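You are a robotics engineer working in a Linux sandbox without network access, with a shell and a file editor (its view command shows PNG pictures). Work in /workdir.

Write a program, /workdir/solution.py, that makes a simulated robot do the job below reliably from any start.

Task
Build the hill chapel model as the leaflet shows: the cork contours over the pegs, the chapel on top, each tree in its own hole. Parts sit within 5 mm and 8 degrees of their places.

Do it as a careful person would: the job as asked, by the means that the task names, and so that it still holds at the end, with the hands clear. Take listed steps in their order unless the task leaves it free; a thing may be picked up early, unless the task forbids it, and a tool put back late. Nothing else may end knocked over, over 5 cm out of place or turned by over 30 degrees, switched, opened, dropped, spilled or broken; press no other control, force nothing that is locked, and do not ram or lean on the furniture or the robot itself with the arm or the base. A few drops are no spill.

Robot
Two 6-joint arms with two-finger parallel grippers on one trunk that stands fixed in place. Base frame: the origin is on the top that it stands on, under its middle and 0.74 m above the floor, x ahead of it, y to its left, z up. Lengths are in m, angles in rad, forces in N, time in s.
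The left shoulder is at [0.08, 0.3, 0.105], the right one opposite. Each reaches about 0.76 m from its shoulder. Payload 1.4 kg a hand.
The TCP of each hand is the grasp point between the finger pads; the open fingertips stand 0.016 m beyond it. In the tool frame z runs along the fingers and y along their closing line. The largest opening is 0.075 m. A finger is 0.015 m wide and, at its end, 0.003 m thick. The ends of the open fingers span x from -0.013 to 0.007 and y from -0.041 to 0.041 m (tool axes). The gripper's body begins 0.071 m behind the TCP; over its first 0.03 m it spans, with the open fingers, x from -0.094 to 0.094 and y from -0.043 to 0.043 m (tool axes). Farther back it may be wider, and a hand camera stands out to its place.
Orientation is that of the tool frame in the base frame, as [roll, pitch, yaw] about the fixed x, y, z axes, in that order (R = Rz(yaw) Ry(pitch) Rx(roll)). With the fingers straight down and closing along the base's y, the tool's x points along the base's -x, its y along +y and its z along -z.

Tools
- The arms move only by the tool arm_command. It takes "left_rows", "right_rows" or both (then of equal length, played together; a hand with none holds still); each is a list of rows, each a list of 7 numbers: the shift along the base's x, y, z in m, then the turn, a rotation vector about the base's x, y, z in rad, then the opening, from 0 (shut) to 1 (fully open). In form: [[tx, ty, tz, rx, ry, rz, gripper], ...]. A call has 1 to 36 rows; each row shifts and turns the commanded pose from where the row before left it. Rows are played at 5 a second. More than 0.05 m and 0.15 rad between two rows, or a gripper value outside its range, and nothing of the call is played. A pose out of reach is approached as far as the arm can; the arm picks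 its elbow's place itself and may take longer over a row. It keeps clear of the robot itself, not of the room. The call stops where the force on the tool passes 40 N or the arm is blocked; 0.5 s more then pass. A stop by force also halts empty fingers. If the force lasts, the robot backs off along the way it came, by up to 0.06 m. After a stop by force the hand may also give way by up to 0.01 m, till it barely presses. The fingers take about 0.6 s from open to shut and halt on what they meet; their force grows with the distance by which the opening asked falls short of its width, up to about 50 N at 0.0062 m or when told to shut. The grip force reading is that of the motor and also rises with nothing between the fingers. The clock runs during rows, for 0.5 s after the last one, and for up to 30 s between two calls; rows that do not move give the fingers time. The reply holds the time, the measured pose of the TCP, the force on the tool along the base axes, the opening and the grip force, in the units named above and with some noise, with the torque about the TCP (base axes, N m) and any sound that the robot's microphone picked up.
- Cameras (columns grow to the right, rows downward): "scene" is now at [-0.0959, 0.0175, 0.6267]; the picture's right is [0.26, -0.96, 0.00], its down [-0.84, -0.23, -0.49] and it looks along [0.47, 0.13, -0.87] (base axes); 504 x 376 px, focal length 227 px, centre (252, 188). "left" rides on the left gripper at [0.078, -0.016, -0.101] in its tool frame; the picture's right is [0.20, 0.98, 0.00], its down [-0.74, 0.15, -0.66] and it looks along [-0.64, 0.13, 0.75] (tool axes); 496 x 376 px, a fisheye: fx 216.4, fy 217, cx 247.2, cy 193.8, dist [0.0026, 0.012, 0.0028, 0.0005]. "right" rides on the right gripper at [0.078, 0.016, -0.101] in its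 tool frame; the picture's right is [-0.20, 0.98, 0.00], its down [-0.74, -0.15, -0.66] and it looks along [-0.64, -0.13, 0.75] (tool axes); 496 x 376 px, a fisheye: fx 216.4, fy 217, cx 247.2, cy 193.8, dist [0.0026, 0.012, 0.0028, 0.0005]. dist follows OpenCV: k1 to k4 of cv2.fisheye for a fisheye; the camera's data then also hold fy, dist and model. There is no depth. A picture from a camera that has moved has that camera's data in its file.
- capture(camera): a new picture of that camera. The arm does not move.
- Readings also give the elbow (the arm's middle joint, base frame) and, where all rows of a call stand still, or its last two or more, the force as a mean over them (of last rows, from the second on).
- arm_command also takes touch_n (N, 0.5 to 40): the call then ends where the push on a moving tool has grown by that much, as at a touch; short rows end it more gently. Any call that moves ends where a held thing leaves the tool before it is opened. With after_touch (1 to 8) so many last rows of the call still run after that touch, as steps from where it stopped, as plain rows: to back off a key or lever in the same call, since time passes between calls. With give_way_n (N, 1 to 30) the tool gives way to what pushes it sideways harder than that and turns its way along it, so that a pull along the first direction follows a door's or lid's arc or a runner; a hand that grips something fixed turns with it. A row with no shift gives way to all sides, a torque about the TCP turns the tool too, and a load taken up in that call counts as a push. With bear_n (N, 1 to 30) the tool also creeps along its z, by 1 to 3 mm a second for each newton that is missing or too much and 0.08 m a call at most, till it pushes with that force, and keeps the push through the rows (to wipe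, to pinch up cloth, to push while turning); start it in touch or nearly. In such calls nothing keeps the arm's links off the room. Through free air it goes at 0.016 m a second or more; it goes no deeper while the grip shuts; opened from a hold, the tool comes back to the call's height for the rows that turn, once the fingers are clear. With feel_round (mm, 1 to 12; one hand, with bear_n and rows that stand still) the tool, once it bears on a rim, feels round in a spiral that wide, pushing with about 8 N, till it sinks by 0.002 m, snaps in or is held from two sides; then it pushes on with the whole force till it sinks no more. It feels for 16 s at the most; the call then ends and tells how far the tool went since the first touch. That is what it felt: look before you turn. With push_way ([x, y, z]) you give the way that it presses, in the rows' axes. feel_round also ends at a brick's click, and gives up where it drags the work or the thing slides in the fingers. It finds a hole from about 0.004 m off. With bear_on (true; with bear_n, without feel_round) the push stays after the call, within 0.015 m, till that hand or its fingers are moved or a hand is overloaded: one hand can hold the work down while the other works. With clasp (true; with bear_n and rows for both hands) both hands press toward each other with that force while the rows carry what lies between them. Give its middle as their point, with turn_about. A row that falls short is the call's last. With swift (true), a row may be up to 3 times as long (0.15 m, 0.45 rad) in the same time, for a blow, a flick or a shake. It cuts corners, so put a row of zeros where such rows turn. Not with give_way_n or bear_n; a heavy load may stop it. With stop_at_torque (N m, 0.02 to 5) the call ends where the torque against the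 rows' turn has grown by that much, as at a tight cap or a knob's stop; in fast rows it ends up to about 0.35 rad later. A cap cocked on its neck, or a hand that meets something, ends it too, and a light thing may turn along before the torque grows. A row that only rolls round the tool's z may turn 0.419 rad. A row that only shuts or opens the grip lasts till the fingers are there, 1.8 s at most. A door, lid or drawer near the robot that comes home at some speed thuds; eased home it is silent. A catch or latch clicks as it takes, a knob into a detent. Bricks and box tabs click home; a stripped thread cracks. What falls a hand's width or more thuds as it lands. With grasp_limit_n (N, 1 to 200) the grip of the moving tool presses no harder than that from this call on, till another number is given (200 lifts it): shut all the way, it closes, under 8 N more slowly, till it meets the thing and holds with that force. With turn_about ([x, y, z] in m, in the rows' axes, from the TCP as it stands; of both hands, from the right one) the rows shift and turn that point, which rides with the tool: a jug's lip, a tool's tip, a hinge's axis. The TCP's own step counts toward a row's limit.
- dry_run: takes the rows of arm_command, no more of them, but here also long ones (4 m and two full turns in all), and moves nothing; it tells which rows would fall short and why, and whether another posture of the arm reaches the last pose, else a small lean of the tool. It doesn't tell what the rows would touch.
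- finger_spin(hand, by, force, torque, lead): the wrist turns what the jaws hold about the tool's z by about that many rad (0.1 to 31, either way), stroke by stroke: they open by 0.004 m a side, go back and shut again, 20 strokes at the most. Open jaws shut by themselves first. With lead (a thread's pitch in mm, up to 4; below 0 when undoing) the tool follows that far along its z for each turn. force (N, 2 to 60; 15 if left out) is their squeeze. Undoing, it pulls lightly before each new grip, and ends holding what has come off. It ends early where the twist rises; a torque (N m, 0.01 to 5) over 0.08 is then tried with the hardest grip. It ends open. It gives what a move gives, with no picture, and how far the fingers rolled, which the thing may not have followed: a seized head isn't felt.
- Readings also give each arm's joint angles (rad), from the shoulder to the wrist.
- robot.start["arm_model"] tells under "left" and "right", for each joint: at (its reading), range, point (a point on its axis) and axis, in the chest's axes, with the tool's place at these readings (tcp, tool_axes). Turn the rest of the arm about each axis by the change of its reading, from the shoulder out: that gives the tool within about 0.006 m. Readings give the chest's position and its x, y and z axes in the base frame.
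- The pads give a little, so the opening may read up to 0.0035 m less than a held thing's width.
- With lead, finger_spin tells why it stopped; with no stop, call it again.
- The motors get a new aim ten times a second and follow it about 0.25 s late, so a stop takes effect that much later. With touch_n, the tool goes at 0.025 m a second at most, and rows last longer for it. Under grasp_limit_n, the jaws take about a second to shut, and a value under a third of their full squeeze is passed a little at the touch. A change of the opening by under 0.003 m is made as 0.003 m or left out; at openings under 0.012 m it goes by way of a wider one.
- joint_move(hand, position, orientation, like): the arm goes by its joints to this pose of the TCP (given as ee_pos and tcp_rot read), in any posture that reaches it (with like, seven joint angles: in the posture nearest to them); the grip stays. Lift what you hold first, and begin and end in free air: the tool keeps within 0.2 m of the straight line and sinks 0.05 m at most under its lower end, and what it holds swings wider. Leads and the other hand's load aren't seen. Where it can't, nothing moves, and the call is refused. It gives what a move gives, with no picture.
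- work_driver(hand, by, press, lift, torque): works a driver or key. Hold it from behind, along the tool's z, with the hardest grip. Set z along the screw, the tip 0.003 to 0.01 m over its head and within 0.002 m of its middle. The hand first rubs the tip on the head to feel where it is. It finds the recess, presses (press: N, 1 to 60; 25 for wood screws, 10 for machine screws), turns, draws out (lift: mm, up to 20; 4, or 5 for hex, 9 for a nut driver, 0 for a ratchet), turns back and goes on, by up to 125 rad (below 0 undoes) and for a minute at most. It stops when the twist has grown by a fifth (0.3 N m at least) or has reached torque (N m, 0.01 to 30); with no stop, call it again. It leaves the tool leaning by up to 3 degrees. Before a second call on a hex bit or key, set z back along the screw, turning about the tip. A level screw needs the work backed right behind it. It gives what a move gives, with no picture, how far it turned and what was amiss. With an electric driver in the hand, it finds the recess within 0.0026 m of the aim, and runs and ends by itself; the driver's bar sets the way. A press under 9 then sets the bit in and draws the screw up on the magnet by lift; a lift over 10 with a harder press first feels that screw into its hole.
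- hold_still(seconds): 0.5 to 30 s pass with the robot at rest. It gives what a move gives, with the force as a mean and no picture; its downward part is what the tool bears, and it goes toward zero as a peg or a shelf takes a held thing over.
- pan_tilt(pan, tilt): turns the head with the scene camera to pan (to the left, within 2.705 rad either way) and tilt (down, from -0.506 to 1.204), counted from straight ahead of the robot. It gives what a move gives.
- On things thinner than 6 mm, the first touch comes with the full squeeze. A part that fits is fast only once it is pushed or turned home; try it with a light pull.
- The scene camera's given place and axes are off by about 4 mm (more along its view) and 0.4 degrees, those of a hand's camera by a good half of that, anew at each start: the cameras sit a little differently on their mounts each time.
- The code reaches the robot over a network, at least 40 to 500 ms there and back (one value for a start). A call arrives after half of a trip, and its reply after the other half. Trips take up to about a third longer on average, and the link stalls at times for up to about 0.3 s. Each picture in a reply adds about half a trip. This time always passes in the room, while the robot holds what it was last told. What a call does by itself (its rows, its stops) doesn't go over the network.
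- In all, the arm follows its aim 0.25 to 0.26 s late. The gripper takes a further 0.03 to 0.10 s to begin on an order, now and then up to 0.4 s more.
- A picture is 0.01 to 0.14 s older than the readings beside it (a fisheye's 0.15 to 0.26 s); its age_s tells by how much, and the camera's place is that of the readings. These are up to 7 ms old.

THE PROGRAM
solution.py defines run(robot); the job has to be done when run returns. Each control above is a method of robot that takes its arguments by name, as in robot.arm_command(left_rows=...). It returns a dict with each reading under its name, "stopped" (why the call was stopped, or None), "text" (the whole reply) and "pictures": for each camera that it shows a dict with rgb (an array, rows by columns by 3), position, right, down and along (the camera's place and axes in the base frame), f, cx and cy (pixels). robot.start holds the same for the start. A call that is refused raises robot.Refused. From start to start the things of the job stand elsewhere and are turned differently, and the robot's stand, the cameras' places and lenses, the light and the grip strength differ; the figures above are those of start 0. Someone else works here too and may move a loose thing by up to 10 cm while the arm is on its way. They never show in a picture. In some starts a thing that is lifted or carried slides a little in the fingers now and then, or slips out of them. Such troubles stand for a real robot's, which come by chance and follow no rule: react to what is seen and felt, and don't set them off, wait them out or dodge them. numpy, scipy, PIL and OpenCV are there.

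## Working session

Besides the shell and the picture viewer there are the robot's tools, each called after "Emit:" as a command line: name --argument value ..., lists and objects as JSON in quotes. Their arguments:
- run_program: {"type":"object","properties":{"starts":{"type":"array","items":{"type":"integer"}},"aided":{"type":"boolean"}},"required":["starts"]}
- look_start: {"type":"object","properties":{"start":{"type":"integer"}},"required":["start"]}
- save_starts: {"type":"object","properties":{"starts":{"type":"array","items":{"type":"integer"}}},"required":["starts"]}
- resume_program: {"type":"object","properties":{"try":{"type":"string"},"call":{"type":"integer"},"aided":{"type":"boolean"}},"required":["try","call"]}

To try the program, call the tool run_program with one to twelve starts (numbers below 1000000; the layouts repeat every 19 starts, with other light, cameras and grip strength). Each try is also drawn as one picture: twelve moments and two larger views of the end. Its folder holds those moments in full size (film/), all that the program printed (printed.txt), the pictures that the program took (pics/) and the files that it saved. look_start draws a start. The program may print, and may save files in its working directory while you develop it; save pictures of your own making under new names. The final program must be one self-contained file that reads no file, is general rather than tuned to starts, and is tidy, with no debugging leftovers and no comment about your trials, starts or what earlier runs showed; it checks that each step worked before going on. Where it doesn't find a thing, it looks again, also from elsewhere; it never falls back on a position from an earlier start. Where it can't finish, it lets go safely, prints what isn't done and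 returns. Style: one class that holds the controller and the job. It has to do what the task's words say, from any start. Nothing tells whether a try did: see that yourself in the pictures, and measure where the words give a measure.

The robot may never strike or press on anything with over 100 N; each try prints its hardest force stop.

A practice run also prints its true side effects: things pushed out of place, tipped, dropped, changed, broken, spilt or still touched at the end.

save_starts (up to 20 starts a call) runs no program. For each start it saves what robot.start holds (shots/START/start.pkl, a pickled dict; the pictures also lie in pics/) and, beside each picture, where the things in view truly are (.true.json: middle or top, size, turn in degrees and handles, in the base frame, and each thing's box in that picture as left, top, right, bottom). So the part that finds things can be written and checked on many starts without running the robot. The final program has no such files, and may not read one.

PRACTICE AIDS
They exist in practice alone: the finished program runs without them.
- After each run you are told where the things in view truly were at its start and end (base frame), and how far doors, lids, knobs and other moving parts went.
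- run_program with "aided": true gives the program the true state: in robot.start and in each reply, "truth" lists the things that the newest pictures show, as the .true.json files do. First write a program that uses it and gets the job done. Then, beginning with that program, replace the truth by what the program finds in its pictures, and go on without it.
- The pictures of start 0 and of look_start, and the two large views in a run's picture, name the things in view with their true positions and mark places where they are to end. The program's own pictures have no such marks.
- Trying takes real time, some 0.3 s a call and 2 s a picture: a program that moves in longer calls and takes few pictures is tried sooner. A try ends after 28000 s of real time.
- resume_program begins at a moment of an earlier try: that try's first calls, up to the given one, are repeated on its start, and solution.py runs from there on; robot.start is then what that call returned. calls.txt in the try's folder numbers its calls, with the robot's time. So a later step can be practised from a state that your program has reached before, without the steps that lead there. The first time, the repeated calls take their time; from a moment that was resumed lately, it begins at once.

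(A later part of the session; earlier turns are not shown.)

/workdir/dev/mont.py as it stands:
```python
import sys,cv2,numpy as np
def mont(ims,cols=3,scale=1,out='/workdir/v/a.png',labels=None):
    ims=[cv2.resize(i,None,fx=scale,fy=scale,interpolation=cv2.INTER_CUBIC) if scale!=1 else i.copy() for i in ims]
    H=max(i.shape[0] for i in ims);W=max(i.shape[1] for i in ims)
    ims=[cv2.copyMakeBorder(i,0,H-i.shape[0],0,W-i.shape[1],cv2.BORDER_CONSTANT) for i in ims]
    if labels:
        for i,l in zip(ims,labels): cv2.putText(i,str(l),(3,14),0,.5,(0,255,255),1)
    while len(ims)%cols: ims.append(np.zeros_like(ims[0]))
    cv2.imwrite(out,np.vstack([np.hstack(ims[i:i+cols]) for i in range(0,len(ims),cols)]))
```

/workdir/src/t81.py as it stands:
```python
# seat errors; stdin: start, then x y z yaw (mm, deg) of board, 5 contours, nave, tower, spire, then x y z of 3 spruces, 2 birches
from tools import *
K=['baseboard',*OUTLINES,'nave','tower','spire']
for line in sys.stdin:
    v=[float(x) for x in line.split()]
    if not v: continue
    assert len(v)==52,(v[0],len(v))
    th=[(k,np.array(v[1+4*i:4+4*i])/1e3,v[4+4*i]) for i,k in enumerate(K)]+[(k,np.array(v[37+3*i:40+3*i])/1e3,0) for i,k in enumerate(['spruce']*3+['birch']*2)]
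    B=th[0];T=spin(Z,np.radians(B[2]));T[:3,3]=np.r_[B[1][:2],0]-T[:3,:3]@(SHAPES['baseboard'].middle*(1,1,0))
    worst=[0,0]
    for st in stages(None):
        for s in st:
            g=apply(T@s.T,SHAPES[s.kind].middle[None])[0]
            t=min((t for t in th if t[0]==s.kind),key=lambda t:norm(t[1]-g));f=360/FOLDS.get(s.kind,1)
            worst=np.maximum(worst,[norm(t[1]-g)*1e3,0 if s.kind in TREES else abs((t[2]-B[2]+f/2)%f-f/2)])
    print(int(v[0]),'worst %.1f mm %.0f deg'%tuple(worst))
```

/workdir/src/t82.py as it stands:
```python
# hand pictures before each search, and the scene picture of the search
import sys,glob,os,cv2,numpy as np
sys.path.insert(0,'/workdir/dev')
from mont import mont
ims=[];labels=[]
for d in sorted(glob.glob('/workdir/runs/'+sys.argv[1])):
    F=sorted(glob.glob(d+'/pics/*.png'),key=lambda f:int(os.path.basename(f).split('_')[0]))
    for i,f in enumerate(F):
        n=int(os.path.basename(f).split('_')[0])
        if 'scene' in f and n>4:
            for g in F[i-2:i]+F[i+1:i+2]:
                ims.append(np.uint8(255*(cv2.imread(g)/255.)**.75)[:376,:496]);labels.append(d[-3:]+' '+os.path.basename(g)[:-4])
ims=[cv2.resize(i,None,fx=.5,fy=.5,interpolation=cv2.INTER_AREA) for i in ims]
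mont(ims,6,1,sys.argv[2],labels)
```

Emit:
run_program --starts '[176,188,189,190,192,193,194,195,196,197,229,242]'

```text
start 176: the program ran to its end; ended at 702 s after 367 calls; force stops 0; side effects: none; picture: runs/032_start176/film.png
truly, at the start (base frame, m): hill model baseboard middle [0.405, 0.243, 0.046], turned 43.0 degrees; largest cork contour middle [0.581, 0.496, 0.005], turned 38.0 degrees; large cork contour middle [0.133, 0.119, 0.005], turned 43.0 degrees; medium cork contour middle [0.25, 0.005, 0.005], turned 51.0 degrees; small cork contour middle [0.714, 0.374, 0.005], turned 71.0 degrees; smallest cork contour middle [0.336, -0.096, 0.005], turned 58.0 degrees; model chapel nave middle [0.441, -0.015, 0.022], turned 54.0 degrees; model chapel tower middle [0.646, 0.201, 0.033], turned 38.0 degrees; model chapel spire middle [0.542, 0.145, 0.025], turned 81.0 degrees; model spruce middle [0.418, 0.086, 0.036], turned 45.0 degrees; model spruce middle [0.484, 0.152, 0.036], turned 45.0 degrees; model spruce middle [0.518, 0.185, 0.036], turned 45.0 degrees; model birch middle [0.451, 0.119, 0.029], turned 45.0 degrees; hill chapel leaflet middle [0.353, 0.589, 0.133], turned 43.0 degrees
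truly, at the end (base frame, m): hill model baseboard middle [0.405, 0.243, 0.046], turned 43.0 degrees; largest cork contour middle [0.411, 0.244, 0.035], turned 43.0 degrees; large cork contour middle [0.399, 0.242, 0.045], turned 43.0 degrees; medium cork contour middle [0.388, 0.24, 0.055], turned 43.0 degrees; small cork contour middle [0.379, 0.239, 0.065], turned 43.0 degrees; smallest cork contour middle [0.374, 0.238, 0.075], turned 43.0 degrees; model chapel nave middle [0.384, 0.247, 0.102], turned 43.0 degrees; model chapel tower middle [0.349, 0.215, 0.113], turned 43.0 degrees; model chapel spire middle [0.349, 0.215, 0.163], turned 43.0 degrees; model spruce middle [0.439, 0.317, 0.072], turned 88.0 degrees; model spruce middle [0.484, 0.307, 0.062], turned 44.0 degrees; model spruce middle [0.464, 0.254, 0.072], turned 0.0 degrees; model birch middle [0.395, 0.173, 0.065], turned 29.0 degrees; model birch middle [0.459, 0.2, 0.055], turned 44.0 degrees; hill chapel leaflet middle [0.353, 0.589, 0.133], turned 43.0 degrees
The model is built.

start 188: the program ran to its end; ended at 758 s after 402 calls; force stops 0; side effects: none; picture: runs/032_start188/film.png
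truly, at the start (base frame, m): hill model baseboard middle [0.396, 0.266, 0.046], turned 59.0 degrees; largest cork contour middle [0.564, 0.509, 0.005], turned 31.0 degrees; large cork contour middle [0.129, 0.116, 0.005], turned 14.0 degrees; medium cork contour middle [0.286, -0.004, 0.005], turned 47.0 degrees; small cork contour middle [0.662, 0.263, 0.005], turned 61.0 degrees; smallest cork contour middle [0.369, -0.078, 0.005], turned 44.0 degrees; model chapel nave middle [0.437, 0.02, 0.022], turned 44.0 degrees; model chapel tower middle [0.561, 0.112, 0.033], turned 17.0 degrees; model chapel spire middle [0.615, 0.149, 0.025], turned 59.0 degrees; model spruce middle [0.418, 0.086, 0.036], turned 45.0 degrees; model spruce middle [0.484, 0.152, 0.036], turned 45.0 degrees; model spruce middle [0.518, 0.185, 0.036], turned 45.0 degrees; model birch middle [0.451, 0.119, 0.029], turned 45.0 degrees; model birch middle [0.551, 0.219, 0.029], turned 45.0 degrees; hill chapel leaflet middle [0.283, 0.638, 0.133], turned 32.0 degrees
truly, at the end (base frame, m): hill model baseboard middle [0.396, 0.266, 0.046], turned 59.0 degrees; largest cork contour middle [0.402, 0.268, 0.035], turned 59.0 degrees; large cork contour middle [0.391, 0.264, 0.045], turned 59.0 degrees; medium cork contour middle [0.381, 0.259, 0.055], turned 59.0 degrees; small cork contour middle [0.373, 0.256, 0.065], turned 59.0 degrees; smallest cork contour middle [0.368, 0.254, 0.075], turned 59.0 degrees; model chapel nave middle [0.374, 0.265, 0.102], turned 59.0 degrees; model chapel tower middle [0.35, 0.224, 0.113], turned 59.0 degrees; model chapel spire middle [0.35, 0.224, 0.163], turned 58.0 degrees; model spruce middle [0.45, 0.294, 0.072], turned 90.0 degrees; model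 spruce middle [0.409, 0.346, 0.072], turned 72.0 degrees; model spruce middle [0.454, 0.349, 0.062], turned 59.0 degrees; model birch middle [0.405, 0.196, 0.065], turned 45.0 degrees; model birch middle [0.46, 0.241, 0.055], turned 75.0 degrees; hill chapel leaflet middle [0.283, 0.638, 0.133], turned 32.0 degrees
The model is built.

start 189: the program ran to its end; ended at 621 s after 299 calls; force stops 0; side effects: none; picture: runs/032_start189/film.png
truly, at the start (base frame, m): hill model baseboard middle [0.403, 0.266, 0.046], turned 54.0 degrees; largest cork contour middle [0.542, 0.547, 0.005], turned 39.0 degrees; large cork contour middle [0.128, 0.141, 0.005], turned 26.0 degrees; medium cork contour middle [0.266, -0.005, 0.005], turned 44.0 degrees; small cork contour middle [0.667, 0.367, 0.005], turned 73.0 degrees; smallest cork contour middle [0.302, -0.107, 0.005], turned 44.0 degrees; model chapel nave middle [0.47, 0.028, 0.022], turned 30.0 degrees; model chapel tower middle [0.583, 0.245, 0.033], turned 38.0 degrees; model chapel spire middle [0.607, 0.15, 0.025], turned 30.0 degrees; model spruce middle [0.418, 0.086, 0.036], turned 45.0 degrees; model spruce middle [0.484, 0.152, 0.036], turned 45.0 degrees; model spruce middle [0.518, 0.185, 0.036], turned 45.0 degrees; model birch middle [0.451, 0.119, 0.029], turned 45.0 degrees; model birch middle [0.551, 0.219, 0.029], turned 45.0 degrees; hill chapel leaflet middle [0.345, 0.643, 0.133], turned 45.0 degrees
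truly, at the end (base frame, m): hill model baseboard middle [0.403, 0.266, 0.046], turned 54.0 degrees; largest cork contour middle [0.409, 0.268, 0.035], turned 54.0 degrees; large cork contour middle [0.397, 0.264, 0.045], turned 54.0 degrees; medium cork contour middle [0.387, 0.26, 0.055], turned 54.0 degrees; small cork contour middle [0.379, 0.258, 0.065], turned 54.0 degrees; smallest cork contour middle [0.374, 0.257, 0.075], turned 54.0 degrees; model chapel nave middle [0.382, 0.267, 0.102], turned 54.0 degrees; model chapel tower middle [0.353, 0.229, 0.113], turned 52.0 degrees; model chapel spire middle [0.353, 0.229, 0.163], turned 52.0 degrees; model spruce middle [0.423, 0.344, 0.072], turned 143.0 degrees; model spruce middle [0.469, 0.344, 0.062], turned 68.0 degrees; model spruce middle [0.457, 0.288, 0.072], turned 24.0 degrees; model birch middle [0.405, 0.196, 0.065], turned 39.0 degrees; model birch middle [0.464, 0.236, 0.055], turned 69.0 degrees
The model is built.

start 190: the program ran to its end; ended at 700 s after 345 calls; force stops 0; side effects: none; picture: runs/032_start190/film.png
truly, at the start (base frame, m): hill model baseboard middle [0.408, 0.264, 0.046], turned 41.0 degrees; largest cork contour middle [0.561, 0.481, 0.005], turned 46.0 degrees; large cork contour middle [0.155, 0.138, 0.005], turned 42.0 degrees; medium cork contour middle [0.255, -0.006, 0.005], turned 34.0 degrees; small cork contour middle [0.644, 0.345, 0.005], turned 53.0 degrees; smallest cork contour middle [0.308, -0.129, 0.005], turned 34.0 degrees; model chapel nave middle [0.481, 0.061, 0.022], turned 44.0 degrees; model chapel tower middle [0.572, 0.124, 0.033], turned 53.0 degrees; model chapel spire middle [0.632, 0.188, 0.025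], turned 21.0 degrees; model spruce middle [0.418, 0.086, 0.036], turned 45.0 degrees; model spruce middle [0.484, 0.152, 0.036], turned 45.0 degrees; model spruce middle [0.518, 0.185, 0.036], turned 45.0 degrees; model birch middle [0.451, 0.119, 0.029], turned 45.0 degrees; model birch middle [0.551, 0.219, 0.029], turned 45.0 degrees; hill chapel leaflet middle [0.293, 0.569, 0.133], turned 31.0 degrees
truly, at the end (base frame, m): hill model baseboard middle [0.408, 0.264, 0.046], turned 41.0 degrees; largest cork contour middle [0.413, 0.265, 0.035], turned 41.0 degrees; large cork contour middle [0.402, 0.264, 0.045], turned 41.0 degrees; medium cork contour middle [0.391, 0.262, 0.055], turned 41.0 degrees; small cork contour middle [0.382, 0.261, 0.065], turned 40.0 degrees; smallest cork contour middle [0.377, 0.261, 0.075], turned 41.0 degrees; model chapel nave middle [0.387, 0.27, 0.102], turned 41.0 degrees; model chapel tower middle [0.351, 0.239, 0.113], turned 41.0 degrees; model chapel spire middle [0.351, 0.239, 0.163], turned 41.0 degrees; model spruce middle [0.488, 0.326, 0.062], turned 117.0 degrees; model spruce middle [0.467, 0.273, 0.072], turned 23.0 degrees; model spruce middle [0.444, 0.336, 0.072], turned 115.0 degrees; model birch middle [0.394, 0.195, 0.065], turned 26.0 degrees; model birch middle [0.46, 0.221, 0.055], turned 56.0 degrees; hill chapel leaflet middle [0.293, 0.569, 0.133], turned 31.0 degrees
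The model is built.

start 192: the program ran to its end; ended at 656 s after 336 calls; force stops 0; side effects: none; picture: runs/032_start192/film.png
truly, at the start (base frame, m): hill model baseboard middle [0.376, 0.259, 0.046], turned 55.0 degrees; largest cork contour middle [0.578, 0.471, 0.005], turned 54.0 degrees; large cork contour middle [0.119, 0.108, 0.005], turned 44.0 degrees; medium cork contour middle [0.252, 0.035, 0.005], turned 35.0 degrees; small cork contour middle [0.686, 0.317, 0.005], turned 76.0 degrees; smallest cork contour middle [0.391, -0.031, 0.005], turned 57.0 degrees; model chapel nave middle [0.505, 0.045, 0.022], turned 43.0 degrees; model chapel tower middle [0.552, 0.128, 0.033], turned 37.0 degrees; model chapel spire middle [0.63, 0.186, 0.025], turned 67.0 degrees; model spruce middle [0.418, 0.086, 0.036], turned 45.0 degrees; model spruce middle [0.484, 0.152, 0.036], turned 45.0 degrees; model spruce middle [0.518, 0.185, 0.036], turned 45.0 degrees; model birch middle [0.451, 0.119, 0.029], turned 45.0 degrees; model birch middle [0.551, 0.219, 0.029], turned 45.0 degrees; hill chapel leaflet middle [0.274, 0.599, 0.133], turned 22.0 degrees
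truly, at the end (base frame, m): hill model baseboard middle [0.376, 0.259, 0.046], turned 55.0 degrees; largest cork contour middle [0.381, 0.26, 0.035], turned 55.0 degrees; large cork contour middle [0.37, 0.256, 0.045], turned 55.0 degrees; medium cork contour middle [0.36, 0.252, 0.055], turned 55.0 degrees; small cork contour middle [0.352, 0.249, 0.065], turned 55.0 degrees; smallest cork contour middle [0.347, 0.247, 0.075], turned 55.0 degrees; model chapel nave middle [0.354, 0.259, 0.102], turned 55.0 degrees; model chapel tower middle [0.327, 0.219, 0.113], turned 55.0 degrees; model chapel spire middle [0.327, 0.219, 0.163], turned 55.0 degrees; model spruce middle [0.431, 0.282, 0.072], turned 70.0 degrees; model spruce middle [0.393, 0.337, 0.072], turned 145.0 degrees; model spruce middle [0.439, 0.337, 0.062], turned 55.0 degrees; model birch middle [0.379, 0.188, 0.065], turned 40.0 degrees; model birch middle [0.438, 0.229, 0.055], turned 70.0 degrees; hill chapel leaflet middle [0.274, 0.599, 0.133], turned 22.0 degrees
The model is built.

start 193: the program ran to its end; ended at 720 s after 336 calls; force stops 0; side effects: none; picture: runs/032_start193/film.png
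truly, at the start (base frame, m): hill model baseboard middle [0.413, 0.263, 0.046], turned 51.0 degrees; largest cork contour middle [0.613, 0.492, 0.005], turned 40.0 degrees; large cork contour middle [0.147, 0.134, 0.005], turned 77.0 degrees; medium cork contour middle [0.234, -0.048, 0.005], turned 48.0 degrees; small cork contour middle [0.666, 0.265, 0.005], turned 35.0 degrees; smallest cork contour middle [0.33, -0.121, 0.005], turned 45.0 degrees; model chapel nave middle [0.449, 0.021, 0.022], turned 36.0 degrees; model chapel tower middle [0.503, 0.065, 0.033], turned 37.0 degrees; model chapel spire middle [0.587, 0.143, 0.025], turned 55.0 degrees; model spruce middle [0.418, 0.086, 0.036], turned 45.0 degrees; model spruce middle [0.484, 0.152, 0.036], turned 45.0 degrees; model spruce middle [0.518, 0.185, 0.036], turned 45.0 degrees; model birch middle [0.451, 0.119, 0.029], turned 45.0 degrees; model birch middle [0.551, 0.219, 0.029], turned 45.0 degrees; hill chapel leaflet middle [0.384, 0.622, 0.133], turned 34.0 degrees
truly, at the end (base frame, m): hill model baseboard middle [0.413, 0.263, 0.046], turned 51.0 degrees; largest cork contour middle [0.419, 0.264, 0.035], turned 51.0 degrees; large cork contour middle [0.407, 0.261, 0.045], turned 51.0 degrees; medium cork contour middle [0.397, 0.257, 0.055], turned 51.0 degrees; small cork contour middle [0.389, 0.255, 0.065], turned 51.0 degrees; smallest cork contour middle [0.384, 0.254, 0.075], turned 51.0 degrees; model chapel nave middle [0.392, 0.265, 0.102], turned 52.0 degrees; model chapel tower middle [0.362, 0.227, 0.113], turned 51.0 degrees; model chapel spire middle [0.362, 0.227, 0.163], turned 51.0 degrees; model spruce middle [0.437, 0.34, 0.072], turned 23.0 degrees; model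 spruce middle [0.482, 0.337, 0.062], turned 65.0 degrees; model spruce middle [0.469, 0.282, 0.072], turned 21.0 degrees; model birch middle [0.413, 0.191, 0.065], turned 36.0 degrees; model birch middle [0.473, 0.229, 0.055], turned 66.0 degrees; hill chapel leaflet middle [0.384, 0.622, 0.133], turned 34.0 degrees
The model is built.

start 194: the program ran to its end; ended at 684 s after 338 calls; force stops 0; side effects: none; picture: runs/032_start194/film.png
truly, at the start (base frame, m): hill model baseboard middle [0.395, 0.273, 0.046], turned 57.0 degrees; largest cork contour middle [0.576, 0.527, 0.005], turned 31.0 degrees; large cork contour middle [0.182, 0.118, 0.005], turned 40.0 degrees; medium cork contour middle [0.257, -0.02, 0.005], turned 39.0 degrees; small cork contour middle [0.72, 0.343, 0.005], turned 52.0 degrees; smallest cork contour middle [0.339, -0.113, 0.005], turned 43.0 degrees; model chapel nave middle [0.469, 0.041, 0.022], turned 20.0 degrees; model chapel tower middle [0.554, 0.135, 0.033], turned 42.0 degrees; model chapel spire middle [0.65, 0.173, 0.025], turned 45.0 degrees; model spruce middle [0.418, 0.086, 0.036], turned 45.0 degrees; model spruce middle [0.484, 0.152, 0.036], turned 45.0 degrees; model birch middle [0.451, 0.119, 0.029], turned 45.0 degrees; hill chapel leaflet middle [0.351, 0.636, 0.133], turned 39.0 degrees
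truly, at the end (base frame, m): hill model baseboard middle [0.395, 0.273, 0.046], turned 57.0 degrees; largest cork contour middle [0.401, 0.275, 0.035], turned 57.0 degrees; large cork contour middle [0.389, 0.27, 0.045], turned 57.0 degrees; medium cork contour middle [0.379, 0.267, 0.055], turned 57.0 degrees; small cork contour middle [0.372, 0.263, 0.065], turned 57.0 degrees; smallest cork contour middle [0.366, 0.262, 0.075], turned 57.0 degrees; model chapel nave middle [0.373, 0.273, 0.102], turned 57.0 degrees; model chapel tower middle [0.347, 0.232, 0.113], turned 57.0 degrees; model chapel spire middle [0.347, 0.232, 0.163], turned 56.0 degrees; model spruce middle [0.449, 0.297, 0.072], turned 87.0 degrees; model spruce middle [0.41, 0.352, 0.072], turned 145.0 degrees; model spruce middle [0.457, 0.354, 0.062], turned 102.0 degrees; model birch middle [0.401, 0.202, 0.065], turned 42.0 degrees; model birch middle [0.458, 0.245, 0.055], turned 72.0 degrees; hill chapel leaflet middle [0.351, 0.636, 0.133], turned 39.0 degrees
The model is built.

start 195: the program ran to its end; ended at 574 s after 325 calls; force stops 0; side effects: none; picture: runs/032_start195/film.png
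truly, at the start (base frame, m): hill model baseboard middle [0.405, 0.243, 0.046], turned 43.0 degrees; largest cork contour middle [0.581, 0.496, 0.005], turned 38.0 degrees; large cork contour middle [0.133, 0.119, 0.005], turned 43.0 degrees; medium cork contour middle [0.25, 0.005, 0.005], turned 51.0 degrees; small cork contour middle [0.714, 0.374, 0.005], turned 71.0 degrees; smallest cork contour middle [0.336, -0.096, 0.005], turned 58.0 degrees; model chapel nave middle [0.441, -0.015, 0.022], turned 54.0 degrees; model chapel tower middle [0.646, 0.201, 0.033], turned 38.0 degrees; model chapel spire middle [0.542, 0.145, 0.025], turned 81.0 degrees; model spruce middle [0.418, 0.086, 0.036], turned 45.0 degrees; model spruce middle [0.484, 0.152, 0.036], turned 45.0 degrees; model spruce middle [0.518, 0.185, 0.036], turned 45.0 degrees; model birch middle [0.451, 0.119, 0.029], turned 45.0 degrees; hill chapel leaflet middle [0.353, 0.589, 0.133], turned 43.0 degrees
truly, at the end (base frame, m): hill model baseboard middle [0.405, 0.243, 0.046], turned 43.0 degrees; largest cork contour middle [0.411, 0.244, 0.035], turned 44.0 degrees; large cork contour middle [0.398, 0.242, 0.045], turned 44.0 degrees; medium cork contour middle [0.388, 0.24, 0.055], turned 43.0 degrees; small cork contour middle [0.38, 0.239, 0.065], turned 43.0 degrees; smallest cork contour middle [0.374, 0.238, 0.075], turned 43.0 degrees; model chapel nave middle [0.383, 0.248, 0.102], turned 43.0 degrees; model chapel tower middle [0.349, 0.215, 0.113], turned 43.0 degrees; model chapel spire middle [0.349, 0.215, 0.163], turned 43.0 degrees; model spruce middle [0.483, 0.308, 0.062], turned 120.0 degrees; model spruce middle [0.438, 0.317, 0.072], turned 119.0 degrees; model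 spruce middle [0.463, 0.255, 0.072], turned -1.0 degrees; model birch middle [0.394, 0.173, 0.065], turned 28.0 degrees; model birch middle [0.459, 0.202, 0.055], turned 43.0 degrees; hill chapel leaflet middle [0.353, 0.589, 0.133], turned 43.0 degrees
The model is built.

start 196: the program ran to its end; ended at 662 s after 344 calls; force stops 0; side effects: none; picture: runs/032_start196/film.png
truly, at the start (base frame, m): hill model baseboard middle [0.373, 0.251, 0.046], turned 48.0 degrees; largest cork contour middle [0.606, 0.522, 0.005], turned 69.0 degrees; large cork contour middle [0.134, 0.128, 0.005], turned 34.0 degrees; medium cork contour middle [0.252, -0.009, 0.005], turned 49.0 degrees; small cork contour middle [0.704, 0.318, 0.005], turned 57.0 degrees; smallest cork contour middle [0.32, -0.131, 0.005], turned 43.0 degrees; model chapel nave middle [0.509, 0.05, 0.022], turned 28.0 degrees; model chapel tower middle [0.545, 0.118, 0.033], turned 26.0 degrees; model chapel spire middle [0.615, 0.229, 0.025], turned 39.0 degrees; model spruce middle [0.418, 0.086, 0.036], turned 45.0 degrees; model spruce middle [0.484, 0.152, 0.036], turned 45.0 degrees; model spruce middle [0.518, 0.185, 0.036], turned 45.0 degrees; model birch middle [0.451, 0.119, 0.029], turned 45.0 degrees; hill chapel leaflet middle [0.234, 0.587, 0.133], turned 31.0 degrees
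truly, at the end (base frame, m): hill model baseboard middle [0.373, 0.251, 0.046], turned 48.0 degrees; largest cork contour middle [0.378, 0.252, 0.035], turned 48.0 degrees; large cork contour middle [0.367, 0.25, 0.045], turned 49.0 degrees; medium cork contour middle [0.357, 0.247, 0.055], turned 49.0 degrees; small cork contour middle [0.349, 0.245, 0.065], turned 49.0 degrees; smallest cork contour middle [0.343, 0.244, 0.075], turned 49.0 degrees; model chapel nave middle [0.352, 0.254, 0.102], turned 49.0 degrees; model chapel tower middle [0.32, 0.217, 0.113], turned 48.0 degrees; model chapel spire middle [0.32, 0.217, 0.163], turned 48.0 degrees; model spruce middle [0.4, 0.327, 0.072], turned 155.0 degrees; model spruce middle [0.445, 0.32, 0.062], turned 62.0 degrees; model spruce middle [0.431, 0.268, 0.072], turned 5.0 degrees; model birch middle [0.368, 0.18, 0.065], turned 33.0 degrees; model birch middle [0.431, 0.214, 0.055], turned 64.0 degrees; hill chapel leaflet middle [0.234, 0.587, 0.133], turned 31.0 degrees
The model is built.

start 197: the program ran to its end; ended at 617 s after 345 calls; force stops 0; side effects: none; picture: runs/032_start197/film.png
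truly, at the start (base frame, m): hill model baseboard middle [0.405, 0.256, 0.046], turned 43.0 degrees; largest cork contour middle [0.601, 0.522, 0.005], turned 34.0 degrees; large cork contour middle [0.182, 0.104, 0.005], turned 50.0 degrees; medium cork contour middle [0.262, -0.022, 0.005], turned 41.0 degrees; small cork contour middle [0.674, 0.309, 0.005], turned 73.0 degrees; smallest cork contour middle [0.377, -0.07, 0.005], turned 39.0 degrees; model chapel nave middle [0.472, 0.03, 0.022], turned 27.0 degrees; model chapel tower middle [0.562, 0.135, 0.033], turned 61.0 degrees; model chapel spire middle [0.619, 0.15, 0.025], turned 26.0 degrees; model spruce middle [0.418, 0.086, 0.036], turned 45.0 degrees; model spruce middle [0.484, 0.152, 0.036], turned 45.0 degrees; model spruce middle [0.518, 0.185, 0.036], turned 45.0 degrees; model birch middle [0.451, 0.119, 0.029], turned 45.0 degrees; model birch middle [0.551, 0.219, 0.029], turned 45.0 degrees; hill chapel leaflet middle [0.344, 0.65, 0.133], turned 26.0 degrees
truly, at the end (base frame, m): hill model baseboard middle [0.405, 0.256, 0.046], turned 43.0 degrees; largest cork contour middle [0.41, 0.257, 0.035], turned 43.0 degrees; large cork contour middle [0.399, 0.255, 0.045], turned 43.0 degrees; medium cork contour middle [0.388, 0.254, 0.055], turned 43.0 degrees; small cork contour middle [0.38, 0.253, 0.065], turned 43.0 degrees; smallest cork contour middle [0.374, 0.252, 0.075], turned 44.0 degrees; model chapel nave middle [0.384, 0.261, 0.102], turned 43.0 degrees; model chapel tower middle [0.349, 0.228, 0.113], turned 44.0 degrees; model chapel spire middle [0.349, 0.228, 0.163], turned 42.0 degrees; model spruce middle [0.483, 0.321, 0.062], turned 75.0 degrees; model spruce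 middle [0.464, 0.267, 0.072], turned 12.0 degrees; model spruce middle [0.438, 0.329, 0.072], turned 43.0 degrees; model birch middle [0.394, 0.186, 0.065], turned 43.0 degrees; model birch middle [0.459, 0.215, 0.055], turned 59.0 degrees
The model is built.

start 229: the program ran to its end; ended at 777 s after 413 calls; force stops 0; side effects: none; picture: runs/032_start229/film.png
truly, at the start (base frame, m): hill model baseboard middle [0.474, -0.081, 0.046], turned 3.0 degrees; largest cork contour middle [0.762, -0.079, 0.005], turned -5.0 degrees; large cork contour middle [0.216, -0.03, 0.005], turned -13.0 degrees; medium cork contour middle [0.193, -0.202, 0.005], turned 1.0 degrees; small cork contour middle [0.743, -0.236, 0.005], turned 3.0 degrees; smallest cork contour middle [0.233, -0.311, 0.005], turned 2.0 degrees; model chapel nave middle [0.352, -0.302, 0.022], turned 7.0 degrees; model chapel tower middle [0.433, -0.306, 0.033], turned -5.0 degrees; model chapel spire middle [0.611, -0.229, 0.025], turned 1.0 degrees; model spruce middle [0.356, -0.235, 0.036], turned 0.0 degrees; model spruce middle [0.45, -0.235, 0.036], turned 0.0 degrees; model spruce middle [0.497, -0.235, 0.036], turned 0.0 degrees; model birch middle [0.403, -0.235, 0.029], turned 0.0 degrees; model birch middle [0.544, -0.235, 0.029], turned 0.0 degrees; hill chapel leaflet middle [0.557, 0.231, 0.133], turned -20.0 degrees; masking tape middle [-0.11, 0.31, 0.013], turned 0.0 degrees
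truly, at the end (base frame, m): hill model baseboard middle [0.474, -0.081, 0.046], turned 3.0 degrees; largest cork contour middle [0.479, -0.085, 0.035], turned 3.0 degrees; large cork contour middle [0.469, -0.077, 0.045], turned 3.0 degrees; medium cork contour middle [0.46, -0.072, 0.055], turned 3.0 degrees; small cork contour middle [0.453, -0.068, 0.065], turned 4.0 degrees; smallest cork contour middle [0.448, -0.065, 0.075], turned 3.0 degrees; model chapel nave middle [0.461, -0.063, 0.102], turned 3.0 degrees; model chapel tower middle [0.413, -0.066, 0.113], turned 4.0 degrees; model chapel spire middle [0.413, -0.067, 0.163], turned 4.0 degrees; model spruce middle [0.548, -0.046, 0.072], turned -11.0 degrees; model spruce middle [0.527, -0.11, 0.072], turned 18.0 degrees; model spruce middle [0.576, -0.082, 0.062], turned 18.0 degrees; model birch middle [0.489, -0.148, 0.055], turned 19.0 degrees; model birch middle [0.421, -0.127, 0.065], turned 78.0 degrees; hill chapel leaflet middle [0.557, 0.231, 0.133], turned -20.0 degrees
The model is built.

start 242: the program ran to its end; ended at 907 s after 458 calls; force stops 0; side effects: none; picture: runs/032_start242/film.png
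truly, at the start (base frame, m): hill model baseboard middle [0.461, -0.104, 0.046], turned 0.0 degrees; largest cork contour middle [0.773, -0.087, 0.005], turned 1.0 degrees; large cork contour middle [0.187, 0.006, 0.005], turned 37.0 degrees; medium cork contour middle [0.194, -0.188, 0.005], turned 0.0 degrees; small cork contour middle [0.72, -0.303, 0.005], turned 8.0 degrees; smallest cork contour middle [0.183, -0.296, 0.005], turned 12.0 degrees; model chapel nave middle [0.368, -0.303, 0.022], turned -7.0 degrees; model chapel tower middle [0.585, -0.303, 0.033], turned 4.0 degrees; model chapel spire middle [0.624, -0.178, 0.025], turned 8.0 degrees; model spruce middle [0.356, -0.235, 0.036], turned 0.0 degrees; model spruce middle [0.45, -0.235, 0.036], turned 0.0 degrees; model spruce middle [0.497, -0.235, 0.036], turned 0.0 degrees; model birch middle [0.403, -0.235, 0.029], turned 0.0 degrees; model birch middle [0.544, -0.235, 0.029], turned 0.0 degrees; hill chapel leaflet middle [0.724, 0.195, 0.133], turned -11.0 degrees
truly, at the end (base frame, m): hill model baseboard middle [0.461, -0.104, 0.046], turned 0.0 degrees; largest cork contour middle [0.465, -0.107, 0.035], turned 0.0 degrees; large cork contour middle [0.455, -0.1, 0.045], turned 0.0 degrees; medium cork contour middle [0.446, -0.094, 0.055], turned 0.0 degrees; small cork contour middle [0.44, -0.089, 0.065], turned 0.0 degrees; smallest cork contour middle [0.435, -0.086, 0.075], turned 0.0 degrees; model chapel nave middle [0.448, -0.085, 0.102], turned 0.0 degrees; model chapel tower middle [0.401, -0.085, 0.113], turned 0.0 degrees; model chapel spire middle [0.4, -0.085, 0.163], turned 0.0 degrees; model spruce middle [0.511, -0.137, 0.072], turned 15.0 degrees; model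 spruce middle [0.535, -0.074, 0.072], turned 46.0 degrees; model spruce middle [0.562, -0.111, 0.062], turned 16.0 degrees; model birch middle [0.472, -0.172, 0.055], turned 16.0 degrees; model birch middle [0.406, -0.147, 0.065], turned 75.0 degrees
The model is built.
```

```bash
cd /workdir/src; export OMP_NUM_THREADS=1; python3 t81.py <<'E'
176 405 243 46 43 411 244 35 43 399 242 45 43 388 240 55 43 379 239 65 43 374 238 75 43 384 247 102 43 349 215 113 43 349 215 163 43 439 317 72 484 307 62 464 254 72 395 173 65 459 200 55
188 396 266 46 59 402 268 35 59 391 264 45 59 381 259 55 59 373 256 65 59 368 254 75 59 374 265 102 59 350 224 113 59 350 224 163 58 450 294 72 409 346 72 454 349 62 405 196 65 460 241 55
189 403 266 46 54 409 268 35 54 397 264 45 54 387 260 55 54 379 258 65 54 374 257 75 54 382 267 102 54 353 229 113 52 353 229 163 52 423 344 72 469 344 62 457 288 72 405 196 65 464 236 55
190 408 264 46 41 413 265 35 41 402 264 45 41 391 262 55 41 382 261 65 40 377 261 75 41 387 270 102 41 351 239 113 41 351 239 163 41 488 326 62 467 273 72 444 336 72 394 195 65 460 221 55
192 376 259 46 55 381 260 35 55 370 256 45 55 360 252 55 55 352 249 65 55 347 247 75 55 354 259 102 55 327 219 113 55 327 219 163 55 431 282 72 393 337 72 439 337 62 379 188 65 438 229 55
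193 413 263 46 51 419 264 35 51 407 261 45 51 397 257 55 51 389 255 65 51 384 254 75 51 392 265 102 52 362 227 113 51 362 227 163 51 437 340 72 482 337 62 469 282 72 413 191 65 473 229 55
194 395 273 46 57 401 275 35 57 389 270 45 57 379 267 55 57 372 263 65 57 366 262 75 57 373 273 102 57 347 232 113 57 347 232 163 56 449 297 72 410 352 72 457 354 62 401 202 65 458 245 55
195 405 243 46 43 411 244 35 44 398 242 45 44 388 240 55 43 380 239 65 43 374 238 75 43 383 248 102 43 349 215 113 43 349 215 163 43 483 308 62 438 317 72 463 255 72 394 173 65 459 202 55
196 373 251 46 48 378 252 35 48 367 250 45 49 357 247 55 49 349 245 65 49 343 244 75 49 352 254 102 49 320 217 113 48 320 217 163 48 400 327 72 445 320 62 431 268 72 368 180 65 431 214 55
197 405 256 46 43 410 257 35 43 399 255 45 43 388 254 55 43 380 253 65 43 374 252 75 44 384 261 102 43 349 228 113 44 349 228 163 42 483 321 62 464 267 72 438 329 72 394 186 65 459 215 55
229 474 -81 46 3 479 -85 35 3 469 -77 45 3 460 -72 55 3 453 -68 65 4 448 -65 75 3 461 -63 102 3 413 -66 113 4 413 -67 163 4 548 -46 72 527 -110 72 576 -82 62 489 -148 55 421 -127 65
242 461 -104 46 0 465 -107 35 0 455 -100 45 0 446 -94 55 0 440 -89 65 0 435 -86 75 0 448 -85 102 0 401 -85 113 0 400 -85 163 0 511 -137 72 535 -74 72 562 -111 62 472 -172 55 406 -147 65
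E
python3 t82.py '032*' /workdir/v/c56.png; python3 -c "
import cv2;print(cv2.imread('/workdir/v/c56.png').shape)"; for d in /workdir/runs/032*; do echo $d $(ls $d/pics | grep -c 'scene.png'); done
```

```text
176 worst 1.6 mm 0 deg
188 worst 1.5 mm 1 deg
189 worst 1.5 mm 2 deg
190 worst 1.0 mm 1 deg
192 worst 1.3 mm 0 deg
193 worst 2.1 mm 1 deg
194 worst 1.4 mm 1 deg
195 worst 1.3 mm 1 deg
196 worst 1.9 mm 1 deg
197 worst 1.0 mm 1 deg
229 worst 1.2 mm 1 deg
242 worst 1.1 mm 0 deg
(940, 1488, 3)
/workdir/runs/032_start176 3
/workdir/runs/032_start188 4
/workdir/runs/032_start189 2
/workdir/runs/032_start190 2
/workdir/runs/032_start192 2
/workdir/runs/032_start193 3
/workdir/runs/032_start194 2
/workdir/runs/032_start195 2
/workdir/runs/032_start196 2
/workdir/runs/032_start197 2
/workdir/runs/032_start229 4
/workdir/runs/032_start242 5
```

View /workdir/runs/032_start242/film.png

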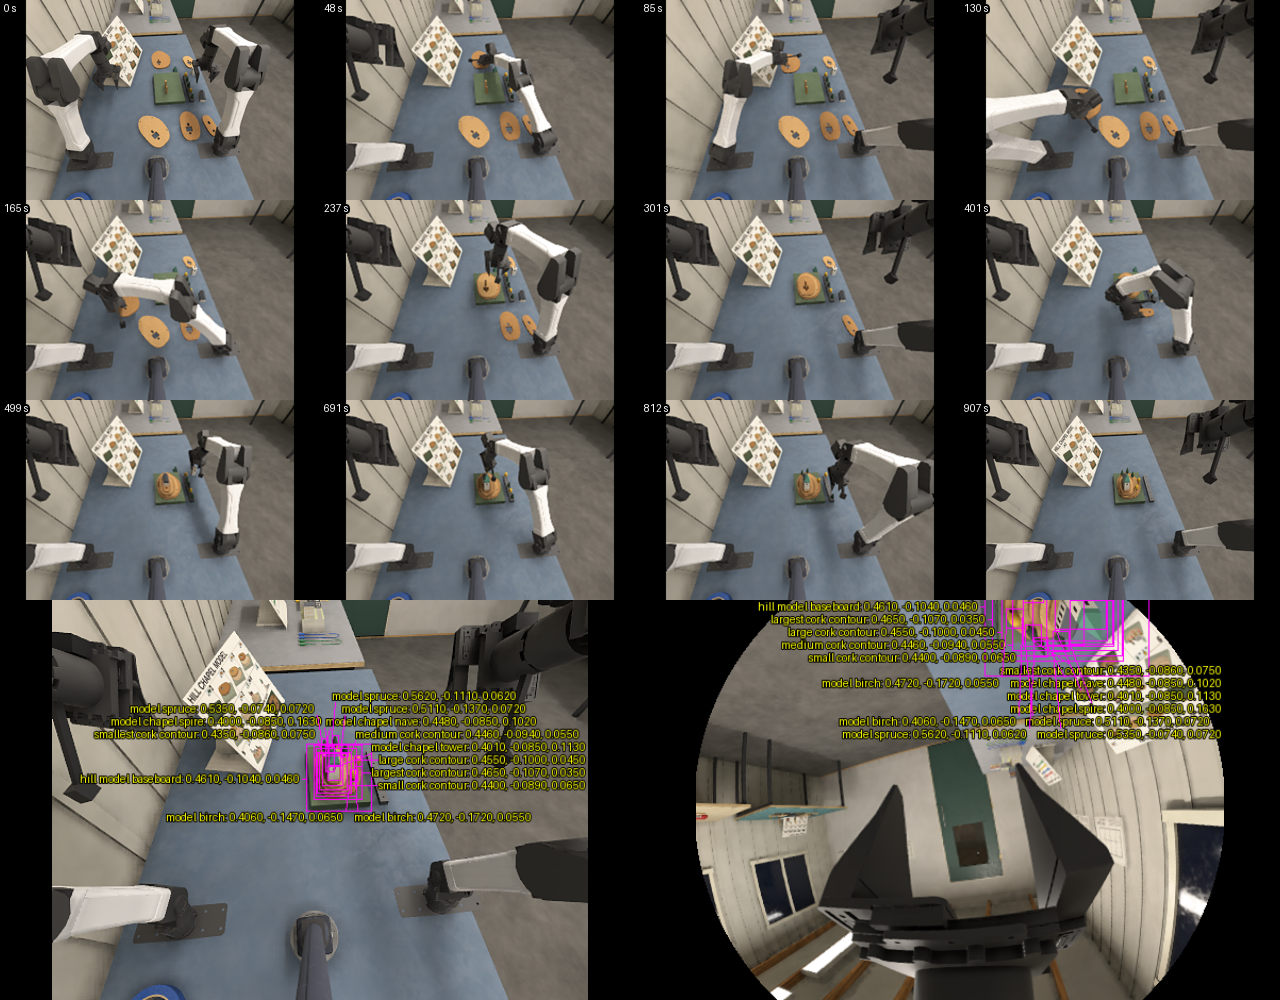

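View /workdir/v/c56.png

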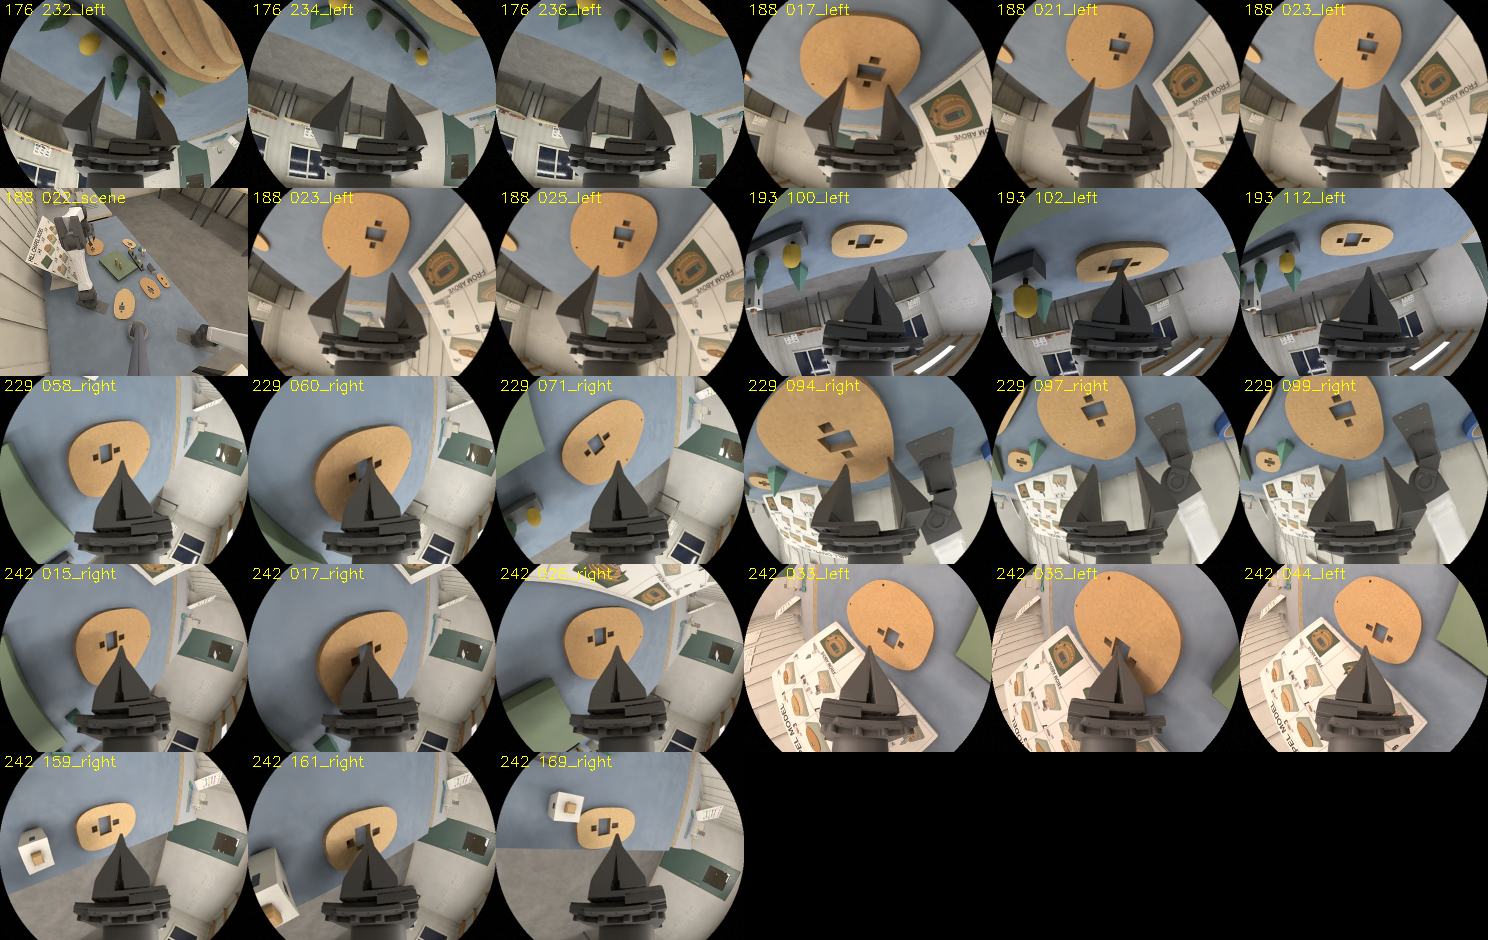

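```bash
cd /workdir; sed -n 1,40p solution.py; grep -n '#' solution.py | grep -v '# ---' | cut -c1-150; head -5 runs/032_start188/calls.txt
```

```text
"""Build the hill chapel model: contours over the pegs, the chapel on top, trees in their holes.

The edges of modelled shapes are matched in every picture, and one Kalman filter turns them into the
poses of all things and the errors of the arms and cameras. Each part is then planned, picked, lined
up by sight, pushed home and checked. Lengths are in m, angles in rad; poses are 4 x 4 matrices.
"""
from itertools import combinations, permutations, product, takewhile
from types import SimpleNamespace as Record

import cv2
import numpy as np
from scipy.spatial import ConvexHull
from scipy.spatial.transform import Rotation

# ---------------------------------------------------------------------------------- rigid motions

X, Y, Z = np.eye(3)
norm = np.linalg.norm


def unit(vectors):
    return vectors / norm(vectors, axis=-1, keepdims=True)


def cheapest(costs, count):
    """The flat indices of the lowest finite costs, count at most."""
    return np.argsort(costs, None)[:min(np.isfinite(costs).sum(), count)]


def pose(rotation=np.eye(3), position=(0, 0, 0)):
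    T = np.zeros(np.broadcast_shapes(np.shape(rotation)[:-2], np.shape(position)[:-1]) + (4, 4))
    T[..., :3, :3], T[..., :3, 3], T[..., 3, 3] = rotation, position, 1
    return T


def shift(x=0.0, y=0.0, z=0.0):
    return pose(position=np.stack(np.broadcast_arrays(x, y, z), -1))


def skew(v):
144:# Colours of upward faces beside the table's: ln(red / green), ln(blue / green), ln(green).
219:# Each outline is an ellipse (middle, size) whose radius is scaled by a Fourier series (in 1/1000).
481:    # Blur is symmetric in linear light, so the edge's place is refined there.
811:        # With the hand leaning back, the crown hides the trunk from the camera.
840:    # The fingertip crosses the window for one pace before it pulls.
1200:                # Other stops leave the aim on the path, as far along as the tool got.
1539:        # Failing a place to pinch it, one that is nearer to the middle of an arm's range will do for now.
1636:        # The pads centre the part and, unless it is round, turn it square to themselves.
1763:            # A hand that gives way sideways may have swung the part about the pads.
1772:            # The part rests on the mouth; if it seems higher or lower, its distance from the camera is misjudged.
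1 3.1 s arm_command
2 6.4 s arm_command
3 6.7 s capture
4 18.0 s arm_command
5 18.3 s capture
```

```bash
cd /workdir/src; export OMP_NUM_THREADS=1; python3 - <<'E'
import sys,glob,os,cv2,numpy as np
sys.path.insert(0,'/workdir/dev')
from mont import mont
ims=[];lab=[]
for run,a,b in (('032_start176',222,256),('032_start188',9,42),('032_start229',80,112)):
    d='/workdir/runs/'+run
    F=[f for f in sorted(glob.glob(d+'/pics/*.png'),key=lambda f:int(os.path.basename(f).split('_')[0])) if a<=int(os.path.basename(f).split('_')[0])<=b and 'scene' not in f][:12]
    F+= [F[-1]]*(12-len(F))
    for g in F:
        ims.append(cv2.resize(np.uint8(255*(cv2.imread(g)/255.)**.75)[:376,:496],None,fx=.5,fy=.5,interpolation=cv2.INTER_AREA));lab.append(run[-3:]+' '+os.path.basename(g)[:-4])
mont(ims,6,1,'/workdir/v/c57.png',lab)
E
sed -n 222,246p ../runs/032_start176/calls.txt | tr '\n' ';'; echo; sed -n 10,32p ../runs/032_start188/calls.txt | tr '\n' ';'; echo;  sed -n 84,108p ../runs/032_start229/calls.txt | tr '\n' ';'
```

```text
222 431.5 s arm_command;223 432.7 s arm_command;224 432.9 s capture;225 435.0 s arm_command;226 437.0 s arm_command;227 437.3 s capture;228 450.4 s arm_command;229 450.6 s capture;230 453.1 s arm_command;231 453.4 s capture;232 455.4 s arm_command;233 457.1 s arm_command;234 459.1 s arm_command;235 460.7 s arm_command;236 463.1 s arm_command;237 467.5 s arm_command;238 467.9 s capture;239 470.6 s arm_command;240 470.9 s capture;241 472.8 s arm_command;242 473.0 s capture;243 474.7 s arm_command;244 475.9 s arm_command;245 476.2 s capture;246 478.3 s arm_command;
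10 42.0 s arm_command;11 42.3 s capture;12 45.3 s arm_command;13 45.6 s capture;14 55.0 s arm_command;15 57.3 s arm_command;16 57.6 s capture;17 58.1 s capture;18 58.6 s capture;19 60.3 s capture;20 60.9 s capture;21 72.6 s arm_command;22 72.9 s capture;23 75.9 s arm_command;24 76.1 s capture;25 78.1 s arm_command;26 79.8 s arm_command;27 81.6 s arm_command;28 83.2 s arm_command;29 85.4 s arm_command;30 90.1 s arm_command;31 90.4 s capture;32 93.2 s arm_command;
84 233.2 s arm_command;85 233.3 s capture;86 234.9 s arm_command;87 236.3 s arm_command;88 237.9 s arm_command;89 239.4 s arm_command;90 241.4 s arm_command;91 245.5 s arm_command;92 245.6 s capture;93 248.0 s arm_command;94 248.1 s capture;95 249.8 s arm_command;96 251.2 s arm_command;97 251.3 s capture;98 252.9 s arm_command;99 254.3 s arm_command;100 255.7 s arm_command;101 256.8 s arm_command;102 257.8 s arm_command;103 257.9 s capture;104 260.7 s arm_command;105 261.9 s arm_command;106 264.9 s arm_command;107 265.0 s capture;108 273.0 s arm_command;
```

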